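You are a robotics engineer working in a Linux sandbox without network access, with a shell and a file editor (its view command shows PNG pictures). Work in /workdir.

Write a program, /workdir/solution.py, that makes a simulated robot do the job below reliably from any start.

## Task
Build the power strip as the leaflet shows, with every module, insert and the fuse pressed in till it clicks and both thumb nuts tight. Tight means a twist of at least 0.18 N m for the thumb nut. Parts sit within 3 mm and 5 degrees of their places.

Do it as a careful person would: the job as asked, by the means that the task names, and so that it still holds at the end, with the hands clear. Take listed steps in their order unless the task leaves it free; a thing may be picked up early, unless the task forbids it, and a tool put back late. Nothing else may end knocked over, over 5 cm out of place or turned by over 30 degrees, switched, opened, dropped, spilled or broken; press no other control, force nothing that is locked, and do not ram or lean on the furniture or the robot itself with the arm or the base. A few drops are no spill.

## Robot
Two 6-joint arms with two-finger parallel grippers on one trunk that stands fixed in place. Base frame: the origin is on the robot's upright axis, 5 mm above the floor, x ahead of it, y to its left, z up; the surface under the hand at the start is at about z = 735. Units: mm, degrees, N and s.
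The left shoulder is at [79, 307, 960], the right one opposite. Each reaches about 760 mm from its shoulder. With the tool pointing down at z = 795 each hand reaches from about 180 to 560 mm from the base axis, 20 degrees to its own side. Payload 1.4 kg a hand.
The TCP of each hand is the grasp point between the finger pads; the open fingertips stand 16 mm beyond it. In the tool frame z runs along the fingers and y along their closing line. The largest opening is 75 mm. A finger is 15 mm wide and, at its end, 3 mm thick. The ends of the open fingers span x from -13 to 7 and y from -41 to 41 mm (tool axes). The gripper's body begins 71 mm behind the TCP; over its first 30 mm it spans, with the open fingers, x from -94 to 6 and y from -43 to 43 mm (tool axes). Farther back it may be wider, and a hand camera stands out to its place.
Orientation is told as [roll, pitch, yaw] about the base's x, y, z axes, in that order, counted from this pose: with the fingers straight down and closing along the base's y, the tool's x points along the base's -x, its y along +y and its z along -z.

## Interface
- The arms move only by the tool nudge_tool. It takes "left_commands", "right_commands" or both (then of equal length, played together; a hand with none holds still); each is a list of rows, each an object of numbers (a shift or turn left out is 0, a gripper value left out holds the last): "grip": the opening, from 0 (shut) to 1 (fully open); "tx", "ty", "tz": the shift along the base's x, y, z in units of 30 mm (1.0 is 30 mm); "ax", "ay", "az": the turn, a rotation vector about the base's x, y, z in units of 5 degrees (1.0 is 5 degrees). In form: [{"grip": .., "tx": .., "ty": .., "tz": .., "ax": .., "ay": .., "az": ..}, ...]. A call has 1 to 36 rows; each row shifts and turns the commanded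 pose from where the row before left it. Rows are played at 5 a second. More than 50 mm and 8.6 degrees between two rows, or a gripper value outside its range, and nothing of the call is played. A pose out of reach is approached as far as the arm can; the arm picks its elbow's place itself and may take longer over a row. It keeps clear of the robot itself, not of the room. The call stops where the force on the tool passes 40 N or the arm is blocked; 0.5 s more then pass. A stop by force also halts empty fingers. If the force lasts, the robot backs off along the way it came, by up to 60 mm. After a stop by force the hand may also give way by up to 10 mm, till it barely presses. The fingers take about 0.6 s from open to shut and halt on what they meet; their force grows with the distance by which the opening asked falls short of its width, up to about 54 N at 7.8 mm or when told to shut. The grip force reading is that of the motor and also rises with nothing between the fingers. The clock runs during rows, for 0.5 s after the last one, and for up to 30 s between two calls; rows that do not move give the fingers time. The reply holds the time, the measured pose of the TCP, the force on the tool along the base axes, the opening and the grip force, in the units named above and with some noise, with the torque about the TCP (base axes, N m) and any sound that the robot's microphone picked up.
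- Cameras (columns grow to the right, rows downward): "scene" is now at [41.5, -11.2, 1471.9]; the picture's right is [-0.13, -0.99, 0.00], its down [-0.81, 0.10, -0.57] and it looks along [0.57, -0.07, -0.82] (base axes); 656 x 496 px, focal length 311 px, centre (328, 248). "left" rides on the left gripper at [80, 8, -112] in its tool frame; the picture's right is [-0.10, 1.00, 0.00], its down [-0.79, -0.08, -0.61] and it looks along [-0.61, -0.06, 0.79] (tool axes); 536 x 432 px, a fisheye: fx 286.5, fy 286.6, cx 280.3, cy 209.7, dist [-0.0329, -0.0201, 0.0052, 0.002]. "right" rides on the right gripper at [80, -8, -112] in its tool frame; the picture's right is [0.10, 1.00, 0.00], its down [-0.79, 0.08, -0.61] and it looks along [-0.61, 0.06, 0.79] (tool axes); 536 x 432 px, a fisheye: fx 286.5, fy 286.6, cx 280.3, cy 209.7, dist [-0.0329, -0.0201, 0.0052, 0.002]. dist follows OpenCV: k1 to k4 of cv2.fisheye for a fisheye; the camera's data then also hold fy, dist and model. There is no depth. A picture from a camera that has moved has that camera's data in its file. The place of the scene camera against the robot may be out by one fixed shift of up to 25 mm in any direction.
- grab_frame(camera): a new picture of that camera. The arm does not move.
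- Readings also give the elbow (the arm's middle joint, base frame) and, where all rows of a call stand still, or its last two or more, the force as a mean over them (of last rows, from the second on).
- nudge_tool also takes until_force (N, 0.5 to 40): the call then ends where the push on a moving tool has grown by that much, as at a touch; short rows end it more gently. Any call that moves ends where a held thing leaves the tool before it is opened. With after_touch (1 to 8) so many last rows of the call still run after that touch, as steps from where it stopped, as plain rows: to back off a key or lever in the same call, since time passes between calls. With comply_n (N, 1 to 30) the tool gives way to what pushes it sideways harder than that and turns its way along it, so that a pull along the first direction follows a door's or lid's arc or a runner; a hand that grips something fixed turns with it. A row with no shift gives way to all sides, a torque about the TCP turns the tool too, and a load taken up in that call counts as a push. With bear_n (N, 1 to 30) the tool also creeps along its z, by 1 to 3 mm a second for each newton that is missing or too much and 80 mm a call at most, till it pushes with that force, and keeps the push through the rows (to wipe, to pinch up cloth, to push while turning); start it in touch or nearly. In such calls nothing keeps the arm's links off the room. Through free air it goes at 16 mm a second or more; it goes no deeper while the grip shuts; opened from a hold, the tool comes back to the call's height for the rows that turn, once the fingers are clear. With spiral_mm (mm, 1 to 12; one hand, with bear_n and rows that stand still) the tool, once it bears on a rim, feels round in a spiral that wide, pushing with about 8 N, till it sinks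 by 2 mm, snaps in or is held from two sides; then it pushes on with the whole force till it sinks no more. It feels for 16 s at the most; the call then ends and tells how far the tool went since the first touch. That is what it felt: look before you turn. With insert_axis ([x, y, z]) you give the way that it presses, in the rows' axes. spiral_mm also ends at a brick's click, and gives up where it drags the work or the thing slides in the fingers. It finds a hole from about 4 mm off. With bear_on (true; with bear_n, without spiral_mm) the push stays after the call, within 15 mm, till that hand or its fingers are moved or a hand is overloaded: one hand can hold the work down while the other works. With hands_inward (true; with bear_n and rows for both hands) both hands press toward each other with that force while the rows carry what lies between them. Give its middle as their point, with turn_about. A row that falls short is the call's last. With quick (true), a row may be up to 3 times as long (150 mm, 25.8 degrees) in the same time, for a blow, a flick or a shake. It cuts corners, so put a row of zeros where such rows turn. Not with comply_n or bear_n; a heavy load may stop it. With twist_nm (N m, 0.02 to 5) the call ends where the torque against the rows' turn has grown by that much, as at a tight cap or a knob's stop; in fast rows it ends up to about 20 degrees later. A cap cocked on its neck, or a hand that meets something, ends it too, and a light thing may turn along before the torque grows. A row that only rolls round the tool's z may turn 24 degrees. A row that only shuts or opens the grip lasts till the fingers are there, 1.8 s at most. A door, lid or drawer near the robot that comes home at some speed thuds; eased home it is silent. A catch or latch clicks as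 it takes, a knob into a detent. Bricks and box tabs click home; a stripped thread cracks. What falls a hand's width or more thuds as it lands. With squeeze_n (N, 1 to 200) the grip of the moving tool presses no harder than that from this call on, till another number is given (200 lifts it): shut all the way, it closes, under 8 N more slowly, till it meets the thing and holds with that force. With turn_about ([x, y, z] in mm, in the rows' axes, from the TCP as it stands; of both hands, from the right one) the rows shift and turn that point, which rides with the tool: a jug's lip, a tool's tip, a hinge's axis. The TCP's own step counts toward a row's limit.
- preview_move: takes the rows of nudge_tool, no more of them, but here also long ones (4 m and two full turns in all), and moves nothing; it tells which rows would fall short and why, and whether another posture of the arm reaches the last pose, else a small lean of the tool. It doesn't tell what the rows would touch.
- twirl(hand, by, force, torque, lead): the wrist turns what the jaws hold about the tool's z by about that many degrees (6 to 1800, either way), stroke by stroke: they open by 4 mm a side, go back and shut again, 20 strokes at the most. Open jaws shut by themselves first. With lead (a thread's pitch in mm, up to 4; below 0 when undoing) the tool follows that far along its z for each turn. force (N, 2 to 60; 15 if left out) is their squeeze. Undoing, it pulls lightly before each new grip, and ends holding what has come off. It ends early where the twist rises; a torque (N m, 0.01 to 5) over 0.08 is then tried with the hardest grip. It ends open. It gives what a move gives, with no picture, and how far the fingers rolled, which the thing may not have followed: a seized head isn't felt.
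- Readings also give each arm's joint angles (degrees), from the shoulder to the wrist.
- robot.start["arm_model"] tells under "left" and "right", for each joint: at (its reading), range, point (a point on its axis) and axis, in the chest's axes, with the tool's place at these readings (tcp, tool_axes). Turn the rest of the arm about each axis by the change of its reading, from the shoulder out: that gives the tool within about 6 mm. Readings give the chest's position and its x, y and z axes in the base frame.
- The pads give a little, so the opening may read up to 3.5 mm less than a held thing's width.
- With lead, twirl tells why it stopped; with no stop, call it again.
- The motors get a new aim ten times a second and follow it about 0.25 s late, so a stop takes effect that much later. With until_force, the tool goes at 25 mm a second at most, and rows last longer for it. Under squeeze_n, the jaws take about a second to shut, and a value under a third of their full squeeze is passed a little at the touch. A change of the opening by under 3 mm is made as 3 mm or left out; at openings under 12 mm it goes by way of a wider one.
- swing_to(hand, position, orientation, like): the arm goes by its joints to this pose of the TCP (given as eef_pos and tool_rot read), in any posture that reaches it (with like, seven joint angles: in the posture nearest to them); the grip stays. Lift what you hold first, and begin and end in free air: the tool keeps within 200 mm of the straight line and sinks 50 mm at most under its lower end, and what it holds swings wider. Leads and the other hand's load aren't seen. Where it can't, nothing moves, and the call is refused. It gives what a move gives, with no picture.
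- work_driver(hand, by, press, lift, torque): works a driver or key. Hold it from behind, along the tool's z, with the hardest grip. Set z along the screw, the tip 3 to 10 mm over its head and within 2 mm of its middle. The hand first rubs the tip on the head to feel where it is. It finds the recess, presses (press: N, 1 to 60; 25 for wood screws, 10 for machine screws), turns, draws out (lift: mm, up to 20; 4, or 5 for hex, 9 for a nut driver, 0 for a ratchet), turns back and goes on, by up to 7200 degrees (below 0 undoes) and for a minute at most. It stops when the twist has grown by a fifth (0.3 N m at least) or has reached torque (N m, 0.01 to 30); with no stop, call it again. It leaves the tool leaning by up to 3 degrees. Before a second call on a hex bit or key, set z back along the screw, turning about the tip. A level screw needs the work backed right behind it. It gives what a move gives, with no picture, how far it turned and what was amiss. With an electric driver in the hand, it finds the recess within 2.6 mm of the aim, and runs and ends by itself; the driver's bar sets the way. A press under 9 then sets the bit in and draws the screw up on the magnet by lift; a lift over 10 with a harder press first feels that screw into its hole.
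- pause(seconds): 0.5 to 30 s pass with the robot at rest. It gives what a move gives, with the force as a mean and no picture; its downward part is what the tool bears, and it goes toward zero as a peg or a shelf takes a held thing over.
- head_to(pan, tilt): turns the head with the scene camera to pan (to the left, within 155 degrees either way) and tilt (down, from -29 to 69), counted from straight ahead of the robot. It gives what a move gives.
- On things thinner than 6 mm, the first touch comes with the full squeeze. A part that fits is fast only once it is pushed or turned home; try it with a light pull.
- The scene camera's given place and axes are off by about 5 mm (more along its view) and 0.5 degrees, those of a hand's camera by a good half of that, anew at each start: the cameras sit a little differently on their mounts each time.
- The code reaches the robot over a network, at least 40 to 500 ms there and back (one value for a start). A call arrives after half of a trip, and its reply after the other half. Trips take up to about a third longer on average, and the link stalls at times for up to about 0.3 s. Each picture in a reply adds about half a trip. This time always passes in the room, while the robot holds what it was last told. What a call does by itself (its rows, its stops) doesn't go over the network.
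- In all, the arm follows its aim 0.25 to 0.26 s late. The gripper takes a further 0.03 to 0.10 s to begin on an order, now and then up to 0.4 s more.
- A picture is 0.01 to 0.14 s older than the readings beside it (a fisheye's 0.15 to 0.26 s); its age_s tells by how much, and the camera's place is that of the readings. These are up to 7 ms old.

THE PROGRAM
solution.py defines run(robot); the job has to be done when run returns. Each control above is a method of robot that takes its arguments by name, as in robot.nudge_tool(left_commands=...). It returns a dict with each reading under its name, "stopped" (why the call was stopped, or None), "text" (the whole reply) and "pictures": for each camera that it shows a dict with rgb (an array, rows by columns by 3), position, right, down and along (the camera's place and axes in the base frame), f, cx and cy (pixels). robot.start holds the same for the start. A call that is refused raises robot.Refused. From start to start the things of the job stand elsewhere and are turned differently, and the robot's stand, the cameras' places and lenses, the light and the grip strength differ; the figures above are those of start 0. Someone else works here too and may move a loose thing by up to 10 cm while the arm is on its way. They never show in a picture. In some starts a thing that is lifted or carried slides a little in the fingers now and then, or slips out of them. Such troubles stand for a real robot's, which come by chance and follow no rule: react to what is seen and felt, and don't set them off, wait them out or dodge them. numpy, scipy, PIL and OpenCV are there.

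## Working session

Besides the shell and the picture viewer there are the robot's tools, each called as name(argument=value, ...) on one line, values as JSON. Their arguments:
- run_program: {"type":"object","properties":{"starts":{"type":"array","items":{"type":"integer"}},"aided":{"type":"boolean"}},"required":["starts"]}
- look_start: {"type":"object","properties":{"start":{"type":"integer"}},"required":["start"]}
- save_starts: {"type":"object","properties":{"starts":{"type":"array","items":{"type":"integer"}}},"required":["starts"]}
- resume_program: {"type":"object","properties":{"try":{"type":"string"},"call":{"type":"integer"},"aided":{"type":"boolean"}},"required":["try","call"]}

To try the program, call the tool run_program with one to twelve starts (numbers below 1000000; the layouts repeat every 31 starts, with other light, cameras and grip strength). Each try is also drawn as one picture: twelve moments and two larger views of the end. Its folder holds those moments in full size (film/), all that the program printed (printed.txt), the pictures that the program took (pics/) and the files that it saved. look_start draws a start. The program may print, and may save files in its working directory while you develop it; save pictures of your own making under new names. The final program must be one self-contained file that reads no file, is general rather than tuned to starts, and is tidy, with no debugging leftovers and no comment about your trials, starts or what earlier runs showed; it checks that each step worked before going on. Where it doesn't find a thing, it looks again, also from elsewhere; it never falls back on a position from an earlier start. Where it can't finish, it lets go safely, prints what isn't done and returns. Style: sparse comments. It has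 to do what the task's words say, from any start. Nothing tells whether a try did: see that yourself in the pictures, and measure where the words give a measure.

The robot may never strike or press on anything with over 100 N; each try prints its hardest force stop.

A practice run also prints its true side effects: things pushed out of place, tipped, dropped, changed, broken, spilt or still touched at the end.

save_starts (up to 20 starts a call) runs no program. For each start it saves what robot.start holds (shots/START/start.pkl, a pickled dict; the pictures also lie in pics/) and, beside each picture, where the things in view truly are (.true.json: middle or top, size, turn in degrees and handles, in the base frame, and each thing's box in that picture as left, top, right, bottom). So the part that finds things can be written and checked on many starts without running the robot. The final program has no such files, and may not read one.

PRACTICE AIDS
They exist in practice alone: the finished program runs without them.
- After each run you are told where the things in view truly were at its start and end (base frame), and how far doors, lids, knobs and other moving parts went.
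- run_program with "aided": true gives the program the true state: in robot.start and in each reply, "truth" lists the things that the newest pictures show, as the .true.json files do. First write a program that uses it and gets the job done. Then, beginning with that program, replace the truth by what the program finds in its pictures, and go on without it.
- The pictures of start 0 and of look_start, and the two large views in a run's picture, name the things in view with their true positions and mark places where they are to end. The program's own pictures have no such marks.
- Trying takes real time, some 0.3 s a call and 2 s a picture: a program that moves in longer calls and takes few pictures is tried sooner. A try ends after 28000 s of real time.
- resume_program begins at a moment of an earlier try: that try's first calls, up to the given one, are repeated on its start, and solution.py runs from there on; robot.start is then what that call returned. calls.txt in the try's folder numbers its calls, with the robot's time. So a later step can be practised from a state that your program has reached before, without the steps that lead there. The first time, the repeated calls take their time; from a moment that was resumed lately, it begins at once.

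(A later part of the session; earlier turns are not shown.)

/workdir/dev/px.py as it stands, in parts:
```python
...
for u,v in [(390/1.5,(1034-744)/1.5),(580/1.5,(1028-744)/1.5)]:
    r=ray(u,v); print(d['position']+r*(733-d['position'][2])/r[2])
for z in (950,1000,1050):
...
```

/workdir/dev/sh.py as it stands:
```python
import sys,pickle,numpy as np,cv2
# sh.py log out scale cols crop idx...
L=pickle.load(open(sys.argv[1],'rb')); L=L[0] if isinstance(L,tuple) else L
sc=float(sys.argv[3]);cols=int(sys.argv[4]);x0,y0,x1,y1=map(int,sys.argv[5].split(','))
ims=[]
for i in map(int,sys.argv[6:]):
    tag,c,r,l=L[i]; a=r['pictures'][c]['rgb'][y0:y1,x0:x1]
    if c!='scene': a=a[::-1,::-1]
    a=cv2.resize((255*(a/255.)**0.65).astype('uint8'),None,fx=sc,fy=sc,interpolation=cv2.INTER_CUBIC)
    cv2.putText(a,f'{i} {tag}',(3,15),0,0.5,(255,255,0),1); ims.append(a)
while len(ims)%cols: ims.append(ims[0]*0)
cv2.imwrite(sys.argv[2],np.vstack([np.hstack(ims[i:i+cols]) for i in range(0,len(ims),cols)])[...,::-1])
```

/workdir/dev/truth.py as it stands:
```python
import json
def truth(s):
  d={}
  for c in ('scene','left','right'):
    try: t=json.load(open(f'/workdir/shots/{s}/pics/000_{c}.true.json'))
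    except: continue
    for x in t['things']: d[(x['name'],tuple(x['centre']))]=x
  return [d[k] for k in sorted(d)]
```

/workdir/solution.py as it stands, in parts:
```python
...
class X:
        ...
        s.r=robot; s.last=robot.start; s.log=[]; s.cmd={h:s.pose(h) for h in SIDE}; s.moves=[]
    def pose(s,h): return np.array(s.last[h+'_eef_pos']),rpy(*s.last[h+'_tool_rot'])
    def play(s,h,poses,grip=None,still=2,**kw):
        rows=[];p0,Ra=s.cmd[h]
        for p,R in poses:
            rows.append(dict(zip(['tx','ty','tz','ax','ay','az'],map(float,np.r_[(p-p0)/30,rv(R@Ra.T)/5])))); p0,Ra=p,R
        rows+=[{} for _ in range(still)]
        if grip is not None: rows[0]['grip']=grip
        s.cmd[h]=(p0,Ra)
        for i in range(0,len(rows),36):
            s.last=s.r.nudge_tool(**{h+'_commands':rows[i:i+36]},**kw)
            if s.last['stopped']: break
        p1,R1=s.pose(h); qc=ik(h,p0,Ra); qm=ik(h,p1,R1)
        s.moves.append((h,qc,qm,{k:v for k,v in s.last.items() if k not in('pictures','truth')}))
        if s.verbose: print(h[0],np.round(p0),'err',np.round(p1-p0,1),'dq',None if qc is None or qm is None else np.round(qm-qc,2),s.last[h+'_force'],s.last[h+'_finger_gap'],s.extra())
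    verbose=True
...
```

View /tmp/a.png

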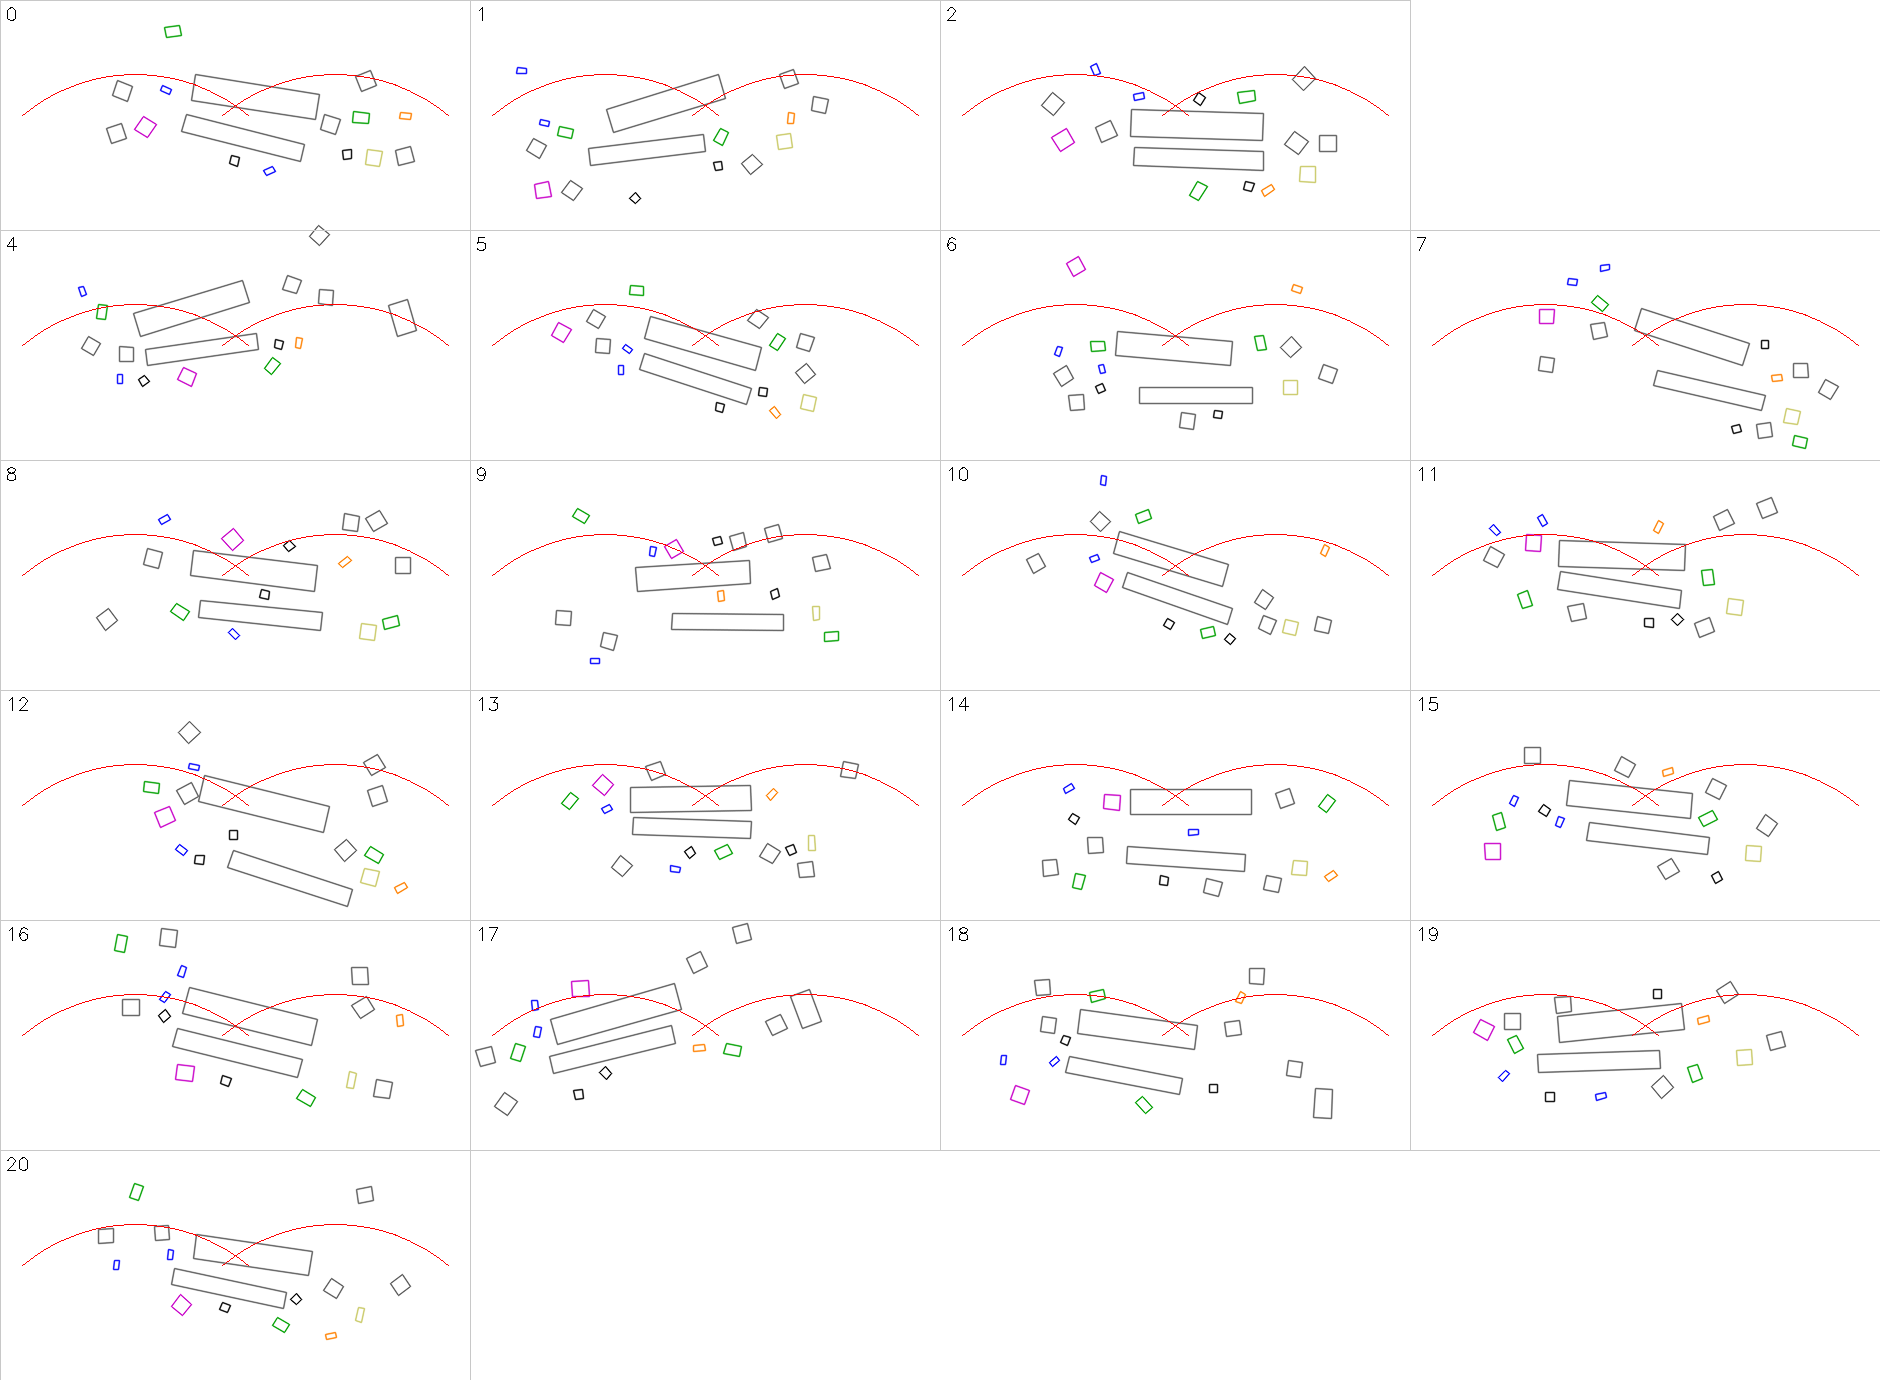

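```bash
cd /workdir
mkdir -p src; cat > src/a_geom.py <<'EOF'
"""Builds the modular power strip with two soft arms, guided by fitting part models to the pictures."""
import itertools
from dataclasses import dataclass

import cv2
import numpy as np
from scipy import ndimage
from scipy.spatial import ConvexHull
from scipy.spatial.transform import Rotation

# ---------------------------------------------------------------- geometry (mm, degrees, 4x4 poses)

UP = np.array([0.0, 0.0, 1.0])
norm = np.linalg.norm


def unit(v):
    v = np.asarray(v, float)
    return v / np.maximum(norm(v, axis=-1, keepdims=True), 1e-12)


def shift(*p):
    T = np.eye(4)
    T[:3, 3] = np.ravel(p)
    return T


def turn(axis, angle):
    c, s = np.cos(np.radians(angle)), np.sin(np.radians(angle))
    i, j = (axis + 1) % 3, (axis + 2) % 3
    T = np.eye(4)
    T[i, i], T[i, j], T[j, i], T[j, j] = c, -s, s, c
    return T


def inv(T):
    out = np.eye(4)
    out[:3, :3] = T[:3, :3].T
    out[:3, 3] = -T[:3, :3].T @ T[:3, 3]
    return out


def apply(T, points):
    return np.asarray(points, float) @ T[:3, :3].T + T[:3, 3]


def moved(T, step, about=None):
    """T shifted by step[:3] and turned by the rotation vector step[3:] about a point, by default its origin."""
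    about = T[:3, 3] if about is None else about
    R = Rotation.from_rotvec(step[3:6], degrees=True).as_matrix()
    out = np.eye(4)
    out[:3, :3] = R @ T[:3, :3]
    out[:3, 3] = R @ (T[:3, 3] - about) + about + step[:3]
    return out


def offset(A, B):
    """The step that takes pose A to pose B."""
    spin = Rotation.from_matrix(B[:3, :3] @ A[:3, :3].T).as_rotvec(degrees=True)
    return np.r_[B[:3, 3] - A[:3, 3], spin]


def raised(T, height):
    return shift(0, 0, height) @ T


def angle(a, b):
    return np.degrees(np.arccos(np.clip(unit(a) @ unit(b), -1, 1)))


def bearing(v):
    return np.degrees(np.arctan2(v[1], v[0]))


def wrap(a, period=360):
    return (a + period / 2) % period - period / 2


EOF
cat > src/b_shapes.py <<'EOF'
# ---------------------------------------------------------------- shapes

# Rough colours under a light in which the table is grey 130. None: the brightness can't be foreseen.
PAINT = {
    "table": (130, 130, 130), "black": (36, 36, 38), "hole": (14, 14, 14), "dark": (48, 48, 50),
    "copper": (150, 90, 45), "stripe": (135, 115, 25), "white": (150, 150, 152), "red": (140, 35, 35),
    "grey": (82, 85, 92), "beige": (145, 130, 105), "label": (45, 40, 80), "green": (35, 85, 50),
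    "blue": (35, 70, 135), "yellow": (155, 120, 20), "orange": (160, 72, 15), "cream": (145, 142, 128),
    "wood": (140, 105, 60), "finger": (40, 40, 40), "metal": None,
}
PAINT_NAMES = list(PAINT)
PAINT_RGB = np.array([PAINT[name] or (130, 130, 135) for name in PAINT_NAMES], float)
FINGER = PAINT_NAMES.index("finger")


class Solid:
    """A convex body: half-spaces, at most one cylinder along z, and the holes cut from it."""

    def __init__(self, paint, planes, lines, corners, tube=None, holes=()):
        self.paint = PAINT_NAMES.index(paint)
        self.planes, self.lines, self.corners = np.array(planes, float), lines, np.array(corners, float)
        self.tube, self.holes = tube, holes
        self.middle = (self.corners.min(0) + self.corners.max(0)) / 2
        self.radius = norm(self.corners - self.middle, axis=1).max()

    def span(self, origin, rays):
        """Where the rays enter and leave, with the surface normals there."""
        normals = self.planes[:, :3]
        slope = rays @ normals.T
        slope[np.abs(slope) < 1e-9] = 1e-9
        t = (self.planes[:, 3] - normals @ origin) / slope
        enter, leave = np.where(slope < 0, t, -np.inf), np.where(slope > 0, t, np.inf)
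        t0, t1, n0, n1 = enter.max(1), leave.min(1), normals[enter.argmax(1)], normals[leave.argmin(1)]
        if self.tube:
            o, r = origin[:2] - self.tube[:2], self.tube[2]
            a, b = (rays[:, :2] ** 2).sum(1) + 1e-12, rays[:, :2] @ o
            square = b * b - a * (o @ o - r * r)
            root = np.sqrt(np.maximum(square, 0))
            for sign, ends, faces in ((-1, t0, n0), (1, t1, n1)):
                wall = (-b + sign * root) / a
                use = sign * wall < sign * ends
                ends[use] = wall[use]
                faces[use] = np.c_[(o + rays[use, :2] * wall[use, None]) / r, np.zeros(use.sum())]
            t1[square < 0] = -np.inf
        return t0, t1, n0, n1

    def hit(self, origin, rays):
        t, far, normal, _ = self.span(origin, rays)
        paint = np.full(len(rays), self.paint)
        for hole in self.holes:
            h0, h1, _, wall = hole.span(origin, rays)
            inside = (h0 <= t + 1e-3) & (t <= h1)
            t[inside], normal[inside], paint[inside] = h1[inside], -wall[inside], hole.paint
        t[(t > far - 1e-4) | (t < 0)] = np.inf
        return t, normal, paint

    def edges(self, eye, spacing):
        """Points and tangents along all edges and, as seen from the eye, the outline."""
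        lines, found = list(self.lines), []
        if self.tube:
            x, y, r = self.tube
            heights = self.corners[:, 2].min(), self.corners[:, 2].max()
            a = np.linspace(0, 2 * np.pi, max(12, int(2 * np.pi * r / spacing)), endpoint=False)
            for z in heights:
                found.append(np.c_[x + r * np.cos(a), y + r * np.sin(a), z + 0 * a, -np.sin(a), np.cos(a), 0 * a])
            away = np.hypot(eye[0] - x, eye[1] - y)
            for side in (-1, 1) if away > r else ():
                a = np.arctan2(eye[1] - y, eye[0] - x) + side * np.arccos(r / away)
                lines.append([np.array([x + r * np.cos(a), y + r * np.sin(a), z]) for z in heights])
        for a, b in lines:
            n = int(norm(b - a) / spacing + 0.3)
            if n:
                found.append(np.c_[a + np.outer((np.arange(n) + 0.5) / n, b - a), np.tile(unit(b - a), (n, 1))])
        for hole in self.holes:
            found += hole.edges(eye, spacing)
        return found


def box(paint, length, width, z0, z1, x=0.0, y=0.0, holes=()):
    lo, hi = np.array([x - length / 2, y - width / 2, z0]), np.array([x + length / 2, y + width / 2, z1])
    corners = np.array(list(itertools.product(*zip(lo, hi))))
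    lines = [(a, b) for a, b in itertools.combinations(corners, 2) if (a != b).sum() == 1]
    if z1 - z0 < 0.5:
        lines = [(a, b) for a, b in lines if a[2] == b[2] == z1]
    return Solid(paint, np.c_[np.r_[np.eye(3), -np.eye(3)], np.r_[hi, -lo]], lines, corners, holes=holes)


def rod(paint, diameter, z0, z1, x=0.0, y=0.0, holes=()):
    r = diameter / 2
    corners = list(itertools.product((x - r, x + r), (y - r, y + r), (z0, z1)))
    return Solid(paint, [(0, 0, 1, z1), (0, 0, -1, -z0)], [], corners, (x, y, r), holes)


def wedge(paint, corners, lines=()):
    corners = np.array(corners, float)
    planes = np.unique(ConvexHull(corners).equations.round(5), axis=0) * [1, 1, 1, -1]
    return Solid(paint, planes, [(corners[i], corners[j]) for i, j in lines], corners)


@dataclass
class Body:
    """Solids drawn at nominal size, with the scale and pose that they have in the room."""
    solids: list
    pose: np.ndarray
    scale: float = 1.0

    def at(self, pose):
        return Body(self.solids, pose, self.scale)

    def edges(self, eye, spacing):
        eye = apply(inv(self.pose), eye) / self.scale
        found = np.concatenate([e for solid in self.solids for e in solid.edges(eye, spacing / self.scale)])
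        return found[:, :3] * self.scale, found[:, 3:]

    def bounds(self):
        corners = np.concatenate([solid.corners for solid in self.solids]) * self.scale
        return corners.min(0), corners.max(0)


def cast(bodies, eye, rays):
    """Distance, normal, paint and body index of what each ray meets first; else the table."""
    n = len(rays)
    depth, normal, paint, owner = np.full(n, np.inf), np.tile(UP, (n, 1)), np.zeros(n, int), np.full(n, -1)
    for index, body in enumerate(bodies):
        origin, local = apply(inv(body.pose), eye) / body.scale, rays @ body.pose[:3, :3]
        for solid in body.solids:
            to = solid.middle - origin
            near = np.flatnonzero(to @ to - np.maximum(local @ to, 0) ** 2 < solid.radius ** 2)
            if len(near):
                t, faces, paints = solid.hit(origin, local[near])
                first = t * body.scale < depth[near]
                i = near[first]
                depth[i], paint[i], owner[i] = t[first] * body.scale, paints[first], index
                normal[i] = faces[first] @ body.pose[:3, :3].T
    return depth, normal, paint, owner


EOF
cat > src/d_vision.py <<'EOF'
# ---------------------------------------------------------------- vision

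OPPONENT = np.array([[0.33, 0.34, 0.33], [0.6, -0.6, 0.0], [0.3, 0.3, -0.6]], np.float32)


def sample(image, uv):
    flat = np.nan_to_num(uv.reshape(-1, 2), nan=-9).astype(np.float32)
    padded = np.resize(flat, (len(flat) // 1024 + 1, 1024, 2))
    out = cv2.remap(image, padded, None, cv2.INTER_LINEAR, borderMode=cv2.BORDER_REPLICATE)
    return out.reshape((-1,) + image.shape[2:])[:len(flat)].reshape(uv.shape[:-1] + image.shape[2:])


class View:
    """A picture with its lens, the camera's pose and the bodies known to stand in the way."""

    def __init__(self, picture, pose=None, screens=()):
        self.rgb = np.asarray(picture["rgb"], np.float32)
        self.focal = np.array([picture["f"], picture.get("fy", picture["f"])])
        self.centre = np.array([picture["cx"], picture["cy"]]) - 0.5
        self.dist = picture.get("dist")
        self.pose = self.given_pose(picture) if pose is None else pose
        self.screens = list(screens)
        self.tones = cv2.GaussianBlur(self.rgb @ OPPONENT.T, (0, 0), 0.7)

    @staticmethod
    def given_pose(picture):
        pose = shift(picture["position"])
        pose[:3, :3] = Rotation.from_matrix(np.c_[picture["right"], picture["down"], picture["along"]]).as_matrix()
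        return pose

    @property
    def eye(self):
        return self.pose[:3, 3]

    def bend(self, theta):
        return 1 + np.polyval(np.r_[self.dist[::-1], 0], theta * theta)

    def project(self, points):
        p = apply(inv(self.pose), points)
        if self.dist is None:
            return p[..., :2] / np.maximum(p[..., 2:], 1) * self.focal + self.centre
        r = np.hypot(p[..., 0], p[..., 1]) + 1e-9
        theta = np.minimum(np.arctan2(r, p[..., 2]), 1.5)
        return p[..., :2] * (theta * self.bend(theta) / r)[..., None] * self.focal + self.centre

    def rays(self, uv):
        p = (np.asarray(uv, float) - self.centre) / self.focal
        r = norm(p, axis=-1, keepdims=True) + 1e-9
        theta = np.arctan(r)
        for _ in range(0 if self.dist is None else 6):
            theta = r / self.bend(theta)
        return np.concatenate([p / r * np.sin(theta), np.cos(theta)], -1) @ self.pose[:3, :3].T

    def on_plane(self, uv, z):
        rays = self.rays(uv)
        return self.eye + rays * (z - self.eye[2]) / np.minimum(rays[..., 2:], -1e-3)

    def shows(self, uv, border=5):
        inside = ((uv > border) & (uv < np.array(self.rgb.shape[1::-1]) - 1 - border)).all(-1)
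        if self.dist is not None:
            inside &= norm((uv - self.centre) / self.focal, axis=-1) < 0.99 - border / self.focal[0]
        return inside


class Outline:
    """The edges of a body that a view should show, with the step of colour expected across each."""

    def __init__(self, view, body, others=(), pitch=3.0):
        lo, hi = body.bounds()
        nearest = np.clip(apply(inv(body.pose), view.eye), lo, hi)
        distance = norm(apply(body.pose, nearest) - view.eye) + 15
        points, tangents = body.edges(view.eye, pitch * distance / view.focal[0])
        uv, across = self.lay(view, body.pose, points, tangents)
        keep = view.shows(uv)
        points, tangents, uv, across = points[keep], tangents[keep], uv[keep], across[keep]
        reach = norm(apply(body.pose, points) - view.eye, axis=1)
        steps = np.array([0, -0.4, 0.4, -2.0, 2.0, -5.0, 5.0])
        rays = view.rays(uv + steps[:, None, None] * across).reshape(-1, 3)
        depth, normal, paint, owner = (a.reshape((7, len(uv)) + a.shape[1:])
                                       for a in cast([body, *others, *view.screens], view.eye, rays))
        depth = np.minimum(depth, 1e4)
        tone = PAINT_RGB[paint] * (0.8 + 0.2 * normal[..., 2:]) @ OPPONENT.T
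        crease = (normal[1] * normal[2]).sum(1) < 0.7
        cliff = np.abs(depth[1] - depth[2]) > 0.025 * reach
        keep = (depth[0] > reach - 0.6) & ((paint[1] != paint[2]) | crease | cliff)
        keep &= ~((paint == FINGER) & (owner > 0)).any(0)
        step, wide = tone[2] - tone[1], tone[4] - tone[3]
        keep &= norm(tone[3] - tone[1], axis=1) + norm(tone[4] - tone[2], axis=1) < 0.7 * norm(step, axis=1) + 8
        level = (tone[1, :, 0] + tone[2, :, 0]) / 2
        strong = norm(wide, axis=1) > 0.33 * level
        self.points, self.tangents = points[keep], tangents[keep]
        self.expected = (unit(wide) * strong[:, None])[keep]
        self.weight = np.where(strong, 1.0, 0.45)[keep]
        self.paints = paint[1:3].T[keep]

    @staticmethod
    def lay(view, pose, points, tangents):
        uv = view.project(apply(pose, points))
        along = unit(view.project(apply(pose, points + 0.2 * tangents)) - uv)
        return uv, along[..., ::-1] * [1, -1]

    def profile(self, view, uv, across, steps):
        """Edge strength (about 1 is the faintest that counts) at so many pixels beside each point."""
        spots = uv[:, None] + steps[:, None] * across[:, None]
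        along, d = across[:, None, ::-1] * [1.2, -1.2], 0.7 * across[:, None]
        before, after = (sum(sample(view.tones, spots + k * along + s * d) for k in (-1, 0, 1)) / 3 for s in (-1, 1))
        strength = norm(after - before, axis=-1)
        agreement = ((after - before) * self.expected[:, None]).sum(-1)
        known = self.expected.any(1)[:, None]
        strength = np.where(known, np.clip(2 * agreement, 0, strength), strength)
        level = (after + before)[..., 0].mean(1, keepdims=True) / 2
        return strength / ((1.2 + 0.008 * level) * np.where(known, 2.0, 1.0))

    def match(self, view, pose, radius):
        """For each point: its place and normal in the picture, how far off the edge is, and how clear."""
        uv, across = self.lay(view, pose, self.points, self.tangents)
        steps = np.arange(-radius - 0.5, radius + 0.51, 0.5)
        s = self.profile(view, uv, across, steps)
        a, b, c = s[:, :-2], s[:, 1:-1], s[:, 2:]
        merit = np.where((b >= a) & (b > c), b / (b + 3), 0) * np.exp(-0.6 * (steps[1:-1] / radius) ** 2)
        i, j = np.arange(len(uv)), merit.argmax(1)
        a, b, c = a[i, j], b[i, j], c[i, j]
        gap = steps[j + 1] + 0.25 * (a - c) / np.minimum(a - 2 * b + c, -1e-6)
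        clear = np.where(merit[i, j] > 0, np.clip(b - 0.6, 0, 1.2) / 1.2, 0)
        return uv, across, np.where(clear > 0, gap, 0), clear


@dataclass
class Fit:
    pose: np.ndarray
    share: float        # part of the expected edges that was found
    count: float        # how many edge points were found
    info: np.ndarray    # inverse covariance of a step of the pose, from the picture alone


def stiffness(sigmas, axes=None):
    """Inverse covariance of a step, from deviations along and about the given axes."""
    B = np.kron(np.eye(2), np.eye(3) if axes is None else axes[:3, :3])
    return B @ np.diag(1 / np.square(np.asarray(sigmas, float))) @ B.T


def refine(view, body, prior, others=(), radii=(5, 3, 2), anchor=None):
    """Moves a body until its edges lie on those of the picture; the prior ties it to the anchor pose."""
    pose, anchor = body.pose, body.pose if anchor is None else anchor
    fit = Fit(pose, 0.0, 0.0, np.zeros((6, 6)))
    for radius in radii:
        outline = Outline(view, body.at(pose), others)
        if len(outline.points) < 6:
            return Fit(pose, 0.0, 0.0, np.zeros((6, 6)))
        for _ in range(2):
            uv, across, gap, clear = outline.match(view, pose, radius)
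            goal = uv + across * gap[:, None]
            for tolerance in (0.5 * radius, 0.3 * radius, 0.2 * radius):
                world = apply(pose, outline.points)
                here = view.project(world)
                miss = ((goal - here) * across).sum(1)
                pull = np.stack([((view.project(world + 0.1 * e) - here) * across).sum(1) * 10 for e in np.eye(3)], 1)
                J = np.c_[pull, np.radians(np.cross(world - pose[:3, 3], pull))]
                w = outline.weight * clear / (1 + (miss / tolerance) ** 2) ** 2
                info = J.T @ (J * w[:, None])
                pose = moved(pose, np.linalg.solve(info + prior, J.T @ (w * miss) + prior @ offset(pose, anchor)))
        found = outline.weight * clear * (np.abs(miss) < 0.9)
        fit = Fit(pose, found.sum() / outline.weight.sum(), found.sum(), info)
    return fit


def sweep(view, body, span, others=(), pitch=4.0):
    """Slides a body over a level square of places; gives the best pose and its score."""
    outline = Outline(view, body, others, pitch)
    if len(outline.points) < 8:
        return body.pose, 0.0
    pick = np.linspace(0, len(outline.points) - 1, min(len(outline.points), 140)).astype(int)
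    world, expected, weight = apply(body.pose, outline.points[pick]), outline.expected[pick], outline.weight[pick]
    _, across = outline.lay(view, body.pose, outline.points[pick], outline.tangents[pick])
    step = max(2.2 * np.median(norm(world - view.eye, axis=1)) / view.focal[0], span / 16)
    line = np.arange(-int(span / step), int(span / step) + 1) * step
    shifts = np.array([(x, y, 0) for x in line for y in line])
    uv = view.project(world + shifts[:, None])
    before, after = sample(view.tones, uv - 1.8 * across), sample(view.tones, uv + 1.8 * across)
    strength, known = norm(after - before, axis=-1), expected.any(1)
    strength = np.where(known, np.clip(2 * ((after - before) * expected).sum(-1), 0, strength), strength)
    strength /= (3 + 0.012 * (after + before)[..., 0]) * np.where(known, 3.0, 1.0)
    score = (strength ** 2 / (1 + strength ** 2) * view.shows(uv, 3)) @ weight / weight.sum()
    best = score.argmax()
    return shift(shifts[best]) @ body.pose, score[best]


EOF
cat > dev/lib.py <<'EOF'
import glob,pickle,sys,time
def load(upto='z'):
    src=''.join(open(f).read() for f in sorted(glob.glob('/workdir/src/*.py')) if f.split('/')[-1][0]<=upto)
    open('/tmp/_sol.py','w').write(src); sys.path.insert(0,'/tmp')
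load()
from _sol import *
np.set_printoptions(precision=2,suppress=True,linewidth=160)
def overlay(view,bodies,others=(),z=2,crop=None,text=''):
    im=cv2.resize((255*(view.rgb/255.)**0.7).astype('uint8'),None,fx=z,fy=z,interpolation=cv2.INTER_CUBIC)
    U=[]
    for b in bodies:
        o=Outline(view,b,[x for x in bodies if x is not b]+list(others))
        if len(o.points)==0: continue
        uv,ac,gap,cl=o.match(view,b.pose,2); U.append(uv)
        for p,g,c in zip(uv,gap,cl):
            cv2.circle(im,tuple(np.round(((p+.5)*z-.5)*16).astype(int)),14,(0,255,0) if c>.3 and abs(g)<.9 else (255,0,0),-1,cv2.LINE_AA,4)
    if isinstance(crop,int):
        c=(U[0].min(0)+U[0].max(0))/2 if U else view.centre; h,w=view.rgb.shape[:2]
        x0=int(np.clip(c[0]-crop/2,0,w-crop));y0=int(np.clip(c[1]-crop/2,0,h-crop)); crop=(x0,y0,x0+crop,y0+crop)
    if crop: im=im[int(crop[1]*z):int(crop[1]*z)+int((crop[3]-crop[1])*z),int(crop[0]*z):int(crop[0]*z)+int((crop[2]-crop[0])*z)]
    if view.dist is not None: im=im[::-1,::-1]
    im=im.copy(); cv2.putText(im,text,(3,14),0,.45,(255,255,0),1)
    return im
def mont(ims,cols,out='/tmp/a.png'):
    h=max(i.shape[0] for i in ims);w=max(i.shape[1] for i in ims)
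    ims=[np.pad(i,((0,h-i.shape[0]),(0,w-i.shape[1]),(0,0))) for i in ims]
    while len(ims)%cols: ims.append(ims[0]*0)
    cv2.imwrite(out,np.vstack([np.hstack(ims[i:i+cols]) for i in range(0,len(ims),cols)])[...,::-1])
def toolpose(l,h):
    T=shift(l[h+'_eef_pos']); T[:3,:3]=Rotation.from_euler('xyz',l[h+'_tool_rot'],degrees=True).as_matrix()@np.diag([-1.,1,-1]); return T
def oldlog(n):
    L=pickle.load(open(glob.glob(f'/workdir/runs/{n:03d}_*/log.pkl')[0],'rb')); return L[0] if isinstance(L,tuple) else L
EOF
cat > /tmp/t.py <<'EOF'
import sys; sys.path.insert(0,'/workdir/dev')
from lib import *
L=oldlog(6)
ims=[]
for i in (0,4,6,10):
    tag,c,r,l=L[i]; a=r['pictures'][c]['rgb']; print(i,c,l[c+'_finger_gap'],(inv(toolpose(l,c))@View.given_pose(r['pictures'][c]))[:3,3])
    im=cv2.resize((255*(np.minimum(a/110.,1))**0.8).astype('uint8')[150:360,90:480],None,fx=2.5,fy=2.5,interpolation=cv2.INTER_CUBIC)
    for u in range(100,480,20): cv2.putText(im,str(u),(int((u-90+.5)*2.5),10),0,.3,(255,0,0)); cv2.line(im,(int((u-90+.5)*2.5),0),(int((u-90+.5)*2.5),14),(255,0,0))
    ims.append(im)
mont(ims,2)
EOF
python3 /tmp/t.py
```

```text
0 left 75.1 [  80.42    7.91 -111.99]
4 left 15.0 [  80.19    7.82 -111.92]
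6 right 75.1 [  80.34   -7.4  -111.19]
10 right 15.0 [  80.04   -7.44 -111.29]
```

View /tmp/a.png

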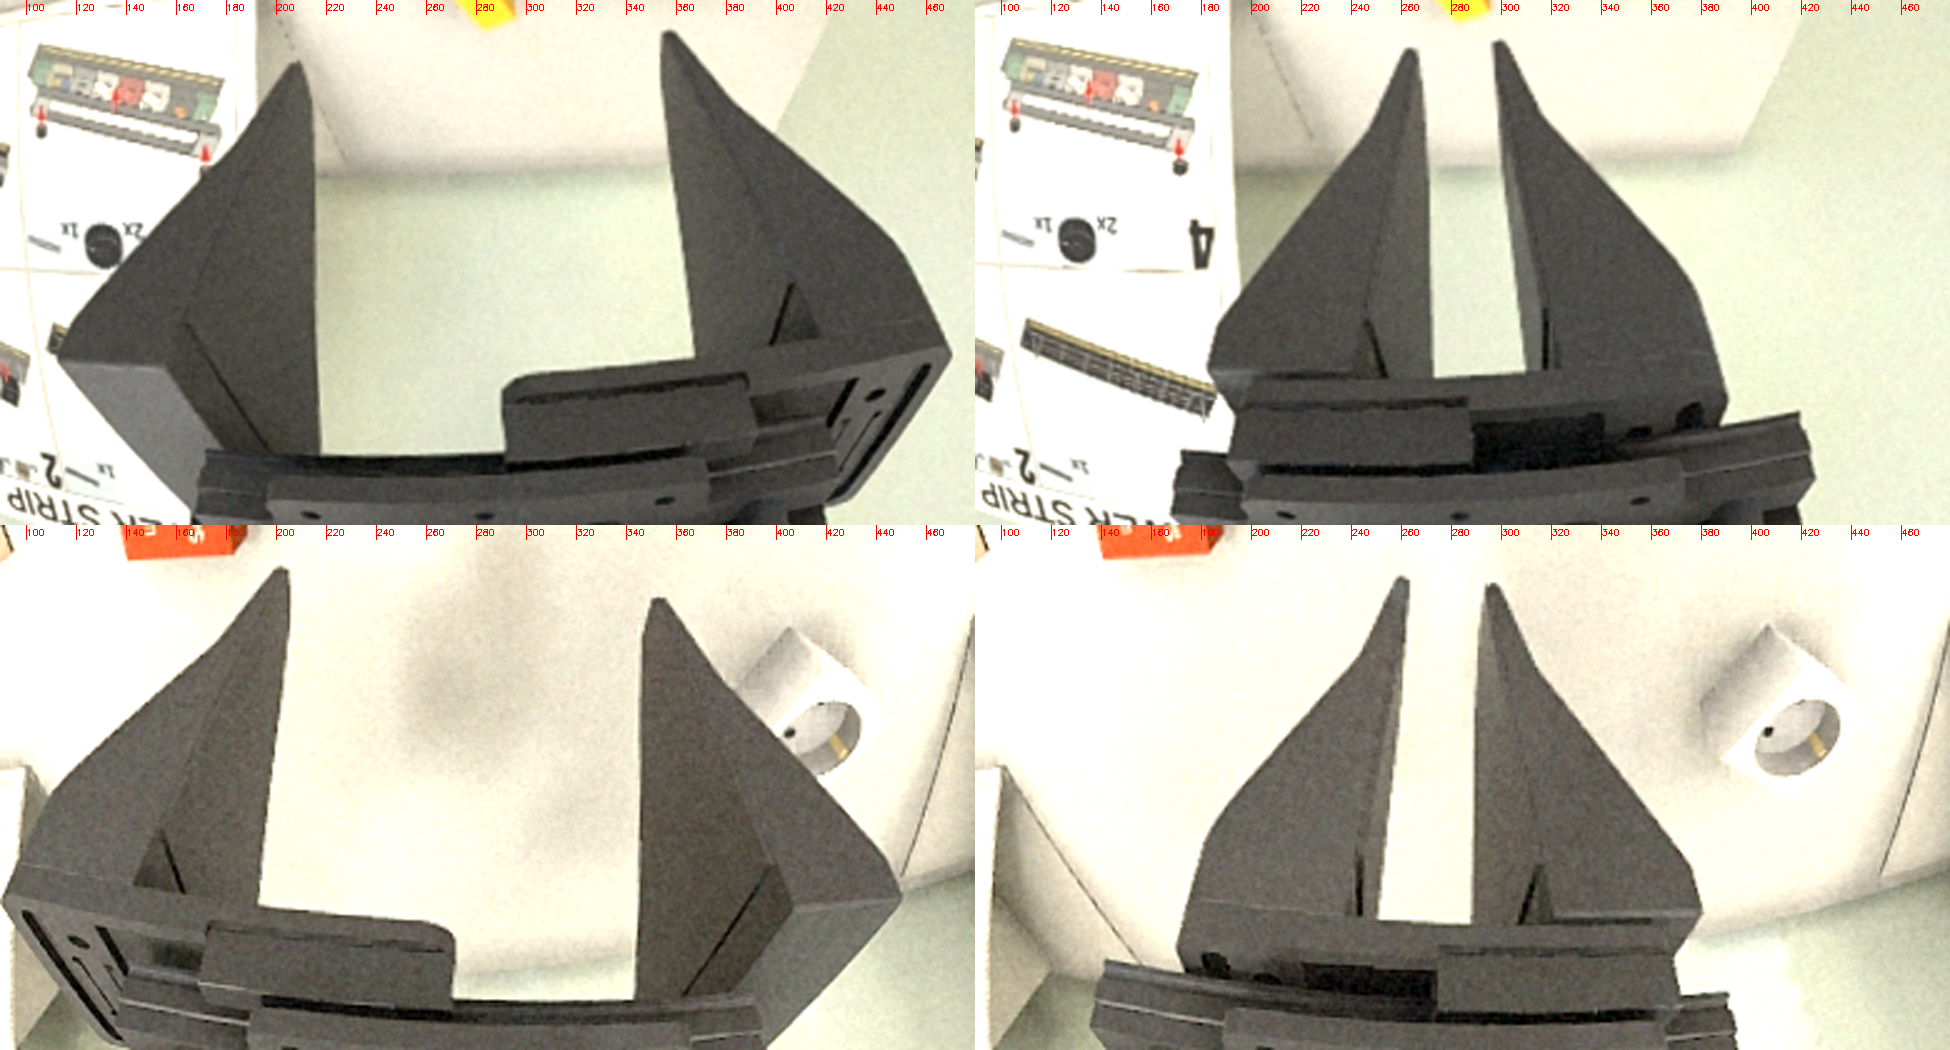

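```bash
cd /workdir; cat > /tmp/t.py <<'EOF'
import sys; sys.path.insert(0,'/workdir/dev')
from lib import *
L=oldlog(6)
def V(i):
    tag,c,r,l=L[i]; return View(r['pictures'][c],inv(toolpose(l,c))@View.given_pose(r['pictures'][c]))
def tri(i,j,a,b,s,name):
    f=lambda p:np.array([(p[0]%975)/2.5+89.5,(p[1]%525)/2.5+149.5])
    A=np.zeros((3,3));B=np.zeros(3)
    for v,p,g in((V(i),a,37.5),(V(j),b,7.5)):
        d=v.rays(f(p)); M=np.eye(3)-np.outer(d,d); A+=M; B+=M@(v.eye-[0,s*g,0])
    print(name,s,np.linalg.solve(A,B))
for n,a,b,s in [('tip',(298,62),(1411,48),-1),('knee',(240,135),(1372,128),-1),('out1',(63,337),(1219,326),-1),('out2',(57,358),(1208,366),-1),('in',(163,368),(1345,372),-1),
 ('tip',(668,31),(1499,41),1),('knee',(738,103),(1546,115),1),('out1',(900,246),(1694,282),1),('out2',(951,354),(1727,398),1),('bar',(503,390),(1235,385),1)]: tri(0,4,a,b,s,n)
for n,a,b,s in [('tip',(282,567),(1403,577),-1),('knee',(218,640),(1360,655),-1),('out1',(50,795),(1208,830),-1),('out2',(2,902),(1177,950),-1),
 ('tip',(657,598),(1493,584),1),('knee',(715,672),(1536,665),1),('out1',(885,855),(1692,870),1),('out2',(902,897),(1701,914),1),('in',(793,908),(1553,912),1)]: tri(6,10,a,b,s,n)
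EOF
python3 /tmp/t.py;  python3 dev/sh.py runs/006_start2/log.pkl /tmp/a.png 2.5 4 180,150,360,350 12 13 14 16
```

```text
tip -1 [ 7.71 -0.14 17.68]
knee -1 [ 8.34 -5.79 -9.64]
out1 -1 [ 13.53 -20.38 -59.59]
out2 -1 [  9.42 -23.12 -61.73]
in -1 [  7.13  -5.28 -60.89]
tip 1 [ 9.08  3.11 14.97]
knee 1 [  9.67   9.59 -12.99]
out1 1 [  7.13  26.27 -49.65]
out2 1 [  7.43  26.01 -69.63]
bar 1 [  9.71 -33.44 -65.53]
tip -1 [ 7.75 -2.36 13.44]
knee -1 [  7.33  -8.27 -12.93]
out1 -1 [  5.06 -25.55 -51.53]
out2 -1 [  5.39 -25.21 -71.33]
tip 1 [ 6.65  1.08 15.45]
knee 1 [ 5.7   7.78 -9.12]
out1 1 [  7.58  25.19 -55.37]
out2 1 [  8.9   24.02 -64.03]
in 1 [  8.81   4.44 -63.9 ]
```

View /tmp/a.png

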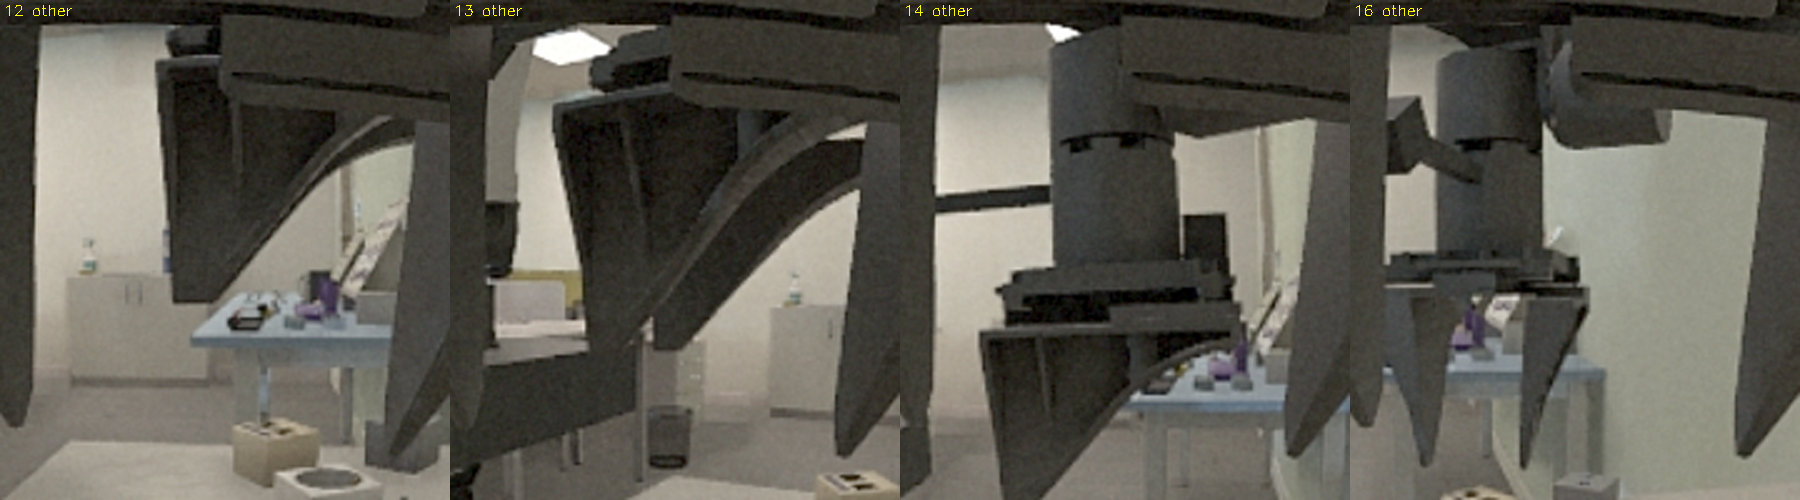

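```bash
cd /workdir; cat > dev/pfit.py <<'EOF'
from lib import *
import _sol
def pfit(build,P,obs,free,sig=2.0,iters=5,radii=(2.5,2)):
    """obs: list of dict(view,pose,scale,prior,anchor,[args]); fits shape parameters P (dict)."""
    P=dict(P); P0=dict(P)
    for it in range(iters):
        H=np.eye(len(free))/sig**2; g=np.array([(P0[k]-P[k])/sig**2 for k in free]); sh=[]
        for o in obs:
            v=o['view']; mk=lambda Q,T:Body(build(Q,*o.get('args',())),T,o['scale'])
            f=refine(v,mk(P,o['pose']),o['prior'],radii=radii,anchor=o['anchor']); o['pose']=T=f.pose; o['fit']=f; sh.append(f.share)
            b=mk(P,T); ol=Outline(v,b)
            if len(ol.points)<10 or f.share<o.get('min',0.3): continue
            uv,ac,gap,cl=ol.match(v,T,radii[0])
            lo,hi=b.bounds(); sp=3*(norm(apply(T,np.clip(apply(inv(T),v.eye),lo,hi))-v.eye)+15)/v.focal[0]
            allp,_=b.edges(v.eye,sp)
            from scipy.spatial import cKDTree
            idx=cKDTree(allp).query(ol.points)[1]
            W=apply(T,ol.points); pull=np.stack([((v.project(W+.1*e)-uv)*ac).sum(1)*10 for e in np.eye(3)],1)
            J=np.c_[pull,np.radians(np.cross(W-T[:3,3],pull))]
            K=np.zeros((len(W),len(free)))
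            for j,k in enumerate(free):
                q,_=mk({**P,k:P[k]+1e-5},T).edges(v.eye,sp)
                if len(q)==len(allp): K[:,j]=(((q[idx]-allp[idx])@T[:3,:3].T)*pull).sum(1)/1e-5
            w=ol.weight*cl/(1+(gap/(1.5 if it<iters-2 else .7))**2)**2
            A=J.T@(J*w[:,None])+o['prior'];B=J.T@(K*w[:,None]); Ai=np.linalg.inv(A)
            H+=K.T@(K*w[:,None])-B.T@Ai@B; g+=K.T@(w*gap)-B.T@Ai@(J.T@(w*gap)+o['prior']@offset(T,o['anchor']))
        d=np.linalg.solve(H,g)
        for k,x in zip(free,d): P[k]+=x
    print('share',np.round(sh,2))
    print(' '.join(f'{k}={P[k]:.2f}({s:.2f})' for k,s in zip(free,np.sqrt(np.diag(np.linalg.inv(H))))))
    return P
def fingers(P,gap):
    S=[]
    for s in(-1,1):
        f=lambda pts:[(x,s*(gap/2+y),z) for x,y,z in pts]
        S.append(wedge('finger',f([(7,P['i0'],16),(7,P['o0'],16),(-7,P['i0'],16),(-7,P['o0'],16),(7,P['i1'],-10),(7,P['o1'],-10),(-26,P['i1'],-10),(-26,P['o1'],-10)]),[(0,1),(0,2),(1,5),(2,6)]))
        S.append(wedge('finger',f([(7,1,-10),(7,8,-10),(-26,1,-10),(-26,8,-10),(7,27,-52),(7,27,-71),(7,3,-71),(-60,1,-50),(-94,1,-63),(-94,27,-63),(-94,1,-71),(-94,27,-71)])))
    S.append(box('finger',102,90,-200,-64,x=-43))
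    return S
FP=dict(i0=0,o0=2.5,i1=1,o1=7.7)
def views(ns=(4,5,6)):
    out=[]
    for n in ns:
        for i,(tag,c,r,l) in enumerate(oldlog(n)):
            if c!='scene' and tag not in('press','pull') and not(tag=='gap' and i%6):
                v=View(r['pictures'][c],screens=[Body(fingers(FP,l[c+'_finger_gap']),toolpose(l,c))]); v.name=f'{n}.{i}';v.hand=c;v.l=l; out.append(v)
    return out
def collect(build,P,poses,VS,dmax=260,S=1.079,span=22):
    obs=[]
    for T in poses:
        for v in VS:
            b=Body(build(P),T,S)
            if norm(T[:3,3]-v.eye)>dmax or len(Outline(v,b).points)<35: continue
            T1,sc=max((sweep(v,b.at(moved(T,np.array([0,0,0,0,0,a]))),span) for a in(-3,0,3)),key=lambda x:x[1])
            pr=stiffness([10,10,8,3,3,3]); f=refine(v,b.at(T1),pr,radii=(6,4,3,2))
            obs.append(dict(view=v,pose=f.pose,scale=S,prior=pr,anchor=T1,T=T,fit=f))
    return obs
EOF
cat > /tmp/t.py <<'EOF'
import sys; sys.path.insert(0,'/workdir/dev')
from pfit import *
obs=[]
for s in range(21):
    d=pickle.load(open(f'/workdir/shots/{s}/start.pkl','rb'))
    for h in('left','right'):
        v=View(d['pictures'][h],inv(toolpose(d,h))@View.given_pose(d['pictures'][h]))
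        pr=stiffness([4,4,4,.01,.01,.01]); b=Body(fingers(FP,d[h+'_finger_gap']),np.eye(4))
        T,sc=sweep(v,b,8,pitch=2); f=refine(v,b.at(T),pr,radii=(4,3,2))
        obs.append(dict(view=v,pose=f.pose,scale=1,prior=pr,anchor=np.eye(4),args=(d[h+'_finger_gap'],)))
P=pfit(fingers,FP,obs,['o0','i1','o1'])
D=np.array([o['pose'][:3,3] for o in obs]); print(D[::2].mean(0),D[1::2].mean(0),D.std(0)); print(np.array([o['view'].eye for o in obs])[::2].std(0))
L=oldlog(6)
for i in list(range(0,5))+list(range(6,11)):
    tag,c,r,l=L[i]; v=View(r['pictures'][c],inv(toolpose(L[i//6*6][3],c))@View.given_pose(L[i//6*6][2]['pictures'][c])); b=Body(fingers(P,l[c+'_finger_gap']),np.eye(4))
    T,sc=sweep(v,b,8,pitch=2); f=refine(v,b.at(T),pr,radii=(4,3,2,2)); print(c,l[c+'_finger_gap'],f.pose[:3,3],round(f.share,2),np.sqrt(np.diag(np.linalg.inv(f.info[:3,:3]))))
mont([overlay(o['view'],[Body(fingers(P,75),o['pose'])],z=2,crop=(160,140,400,240)) for o in obs[:9]],3)
EOF
python3 /tmp/t.py
cat > /tmp/t2.py <<'EOF'
import sys; sys.path.insert(0,'/workdir/dev')
from pfit import *
def chan(P):
    z=P['zb']
    S=[box('black',368,P['W'],0,z),box('stripe',P['sl'],P['sw'],z,z+.2,y=-P['sy'])]
    for s in(-1,1):
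        S+=[box('black',P['wl'],P['wt'],z,P['wz'],y=s*P['wy']),box('copper',P['cl'],P['cw'],z,z+.2,y=s*P['cy']),rod('metal',P['sd'],z,P['sz'],x=s*P['sx'])]
    S+=[box('black',P['rt'],2*P['wy']-P['wt'],z,P['rz'],x=k*P['p']) for k in range(-3,4)]
    return S
P=dict(zb=4,W=76,sl=356,sw=7,sy=32,wl=360,wt=3,wz=18,wy=24.5,cl=280,cw=4,cy=9,sd=6,sz=55,sx=160,rt=2,rz=14,p=47.5)
VS=views(); t=time.time()
obs=collect(chan,P,[shift(435,-65,733)@turn(2,-92)],VS,dmax=340); print(len(obs),time.time()-t)
P=pfit(chan,P,obs,list(P),iters=6,radii=(4,2))
P=pfit(chan,P,obs,list(P),iters=4)
pickle.dump([(o['view'].name,o['view'].hand,o['view'].l,o['view'].pose,o['fit']) for o in obs],open('/tmp/chanobs.pkl','wb'))
mont([overlay(o['view'],[Body(chan(P),o['pose'],1.079)],z=1.2,crop=(0,0,536,330),text=o['view'].name) for o in sorted(obs,key=lambda o:-o['fit'].count)[:6]],3,'/tmp/b.png')
EOF
python3 /tmp/t2.py
```

```text
share [0.54 0.49 0.53 0.62 0.66 0.53 0.53 0.58 0.56 0.59 0.59 0.51 0.62 0.52 0.41 0.4  0.45 0.56 0.59 0.25 0.58 0.58 0.6  0.55 0.53 0.58 0.57 0.25 0.6  0.53 0.63
 0.53 0.58 0.54 0.55 0.5  0.59 0.66 0.44 0.34 0.55 0.52]
o0=2.06(0.05) i1=0.33(0.03) o1=6.79(0.04)
[ 0.03  0.01 -1.49] [-0.47  0.54 -1.03] [2.47 1.79 1.76]
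[0.14 0.13 0.17]
left 75.1 [ 2.79  1.72 -0.87] 0.64 [0.11 0.06 0.11]
left 59.8 [ 3.21  1.68 -1.18] 0.67 [0.12 0.05 0.11]
left 44.9 [ 3.26  1.7  -1.18] 0.68 [0.14 0.05 0.12]
left 29.9 [ 3.51  1.72 -1.34] 0.62 [0.15 0.05 0.14]
left 15.0 [ 3.84  1.74 -1.57] 0.6 [0.2  0.05 0.18]
right 75.1 [ 1.86 -0.62 -2.59] 0.65 [0.11 0.06 0.11]
right 59.8 [ 2.24 -0.67 -2.82] 0.68 [0.12 0.05 0.11]
right 44.9 [ 2.28 -0.69 -2.81] 0.7 [0.14 0.05 0.12]
right 29.9 [ 2.62 -0.72 -3.01] 0.64 [0.15 0.05 0.13]
right 15.0 [ 2.78 -0.74 -3.11] 0.61 [0.18 0.05 0.16]
28 11.872562170028687
share [0.22 0.55 0.56 0.47 0.95 0.94 0.91 0.92 0.93 0.92 0.42 0.89 0.92 0.93 0.89 0.68 0.74 0.86 0.89 0.94 0.32 0.36 0.26 0.54 0.58 0.74 0.77 0.32]
zb=3.56(0.09) W=75.94(0.04) sl=352.58(0.24) sw=7.21(0.03) sy=32.53(0.02) wl=359.87(0.20) wt=2.28(0.03) wz=17.18(0.09) wy=24.47(0.02) cl=285.99(0.39) cw=4.28(0.02) cy=9.03(0.01) sd=5.11(0.07) sz=52.70(0.21) sx=161.74(0.07) rt=0.35(0.06) rz=11.91(0.10) p=48.16(0.02)
share [0.23 0.53 0.55 0.46 0.95 0.95 0.9  0.91 0.93 0.92 0.42 0.89 0.92 0.93 0.89 0.75 0.74 0.87 0.89 0.94 0.32 0.36 0.25 0.53 0.58 0.72 0.77 0.33]
zb=3.62(0.09) W=75.97(0.04) sl=352.49(0.24) sw=7.21(0.03) sy=32.54(0.02) wl=359.85(0.19) wt=2.33(0.02) wz=17.27(0.09) wy=24.48(0.02) cl=286.01(0.37) cw=4.28(0.02) cy=9.04(0.01) sd=5.18(0.07) sz=52.68(0.20) sx=161.97(0.07) rt=0.00(0.03) rz=12.10(0.09) p=48.29(0.02)
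```

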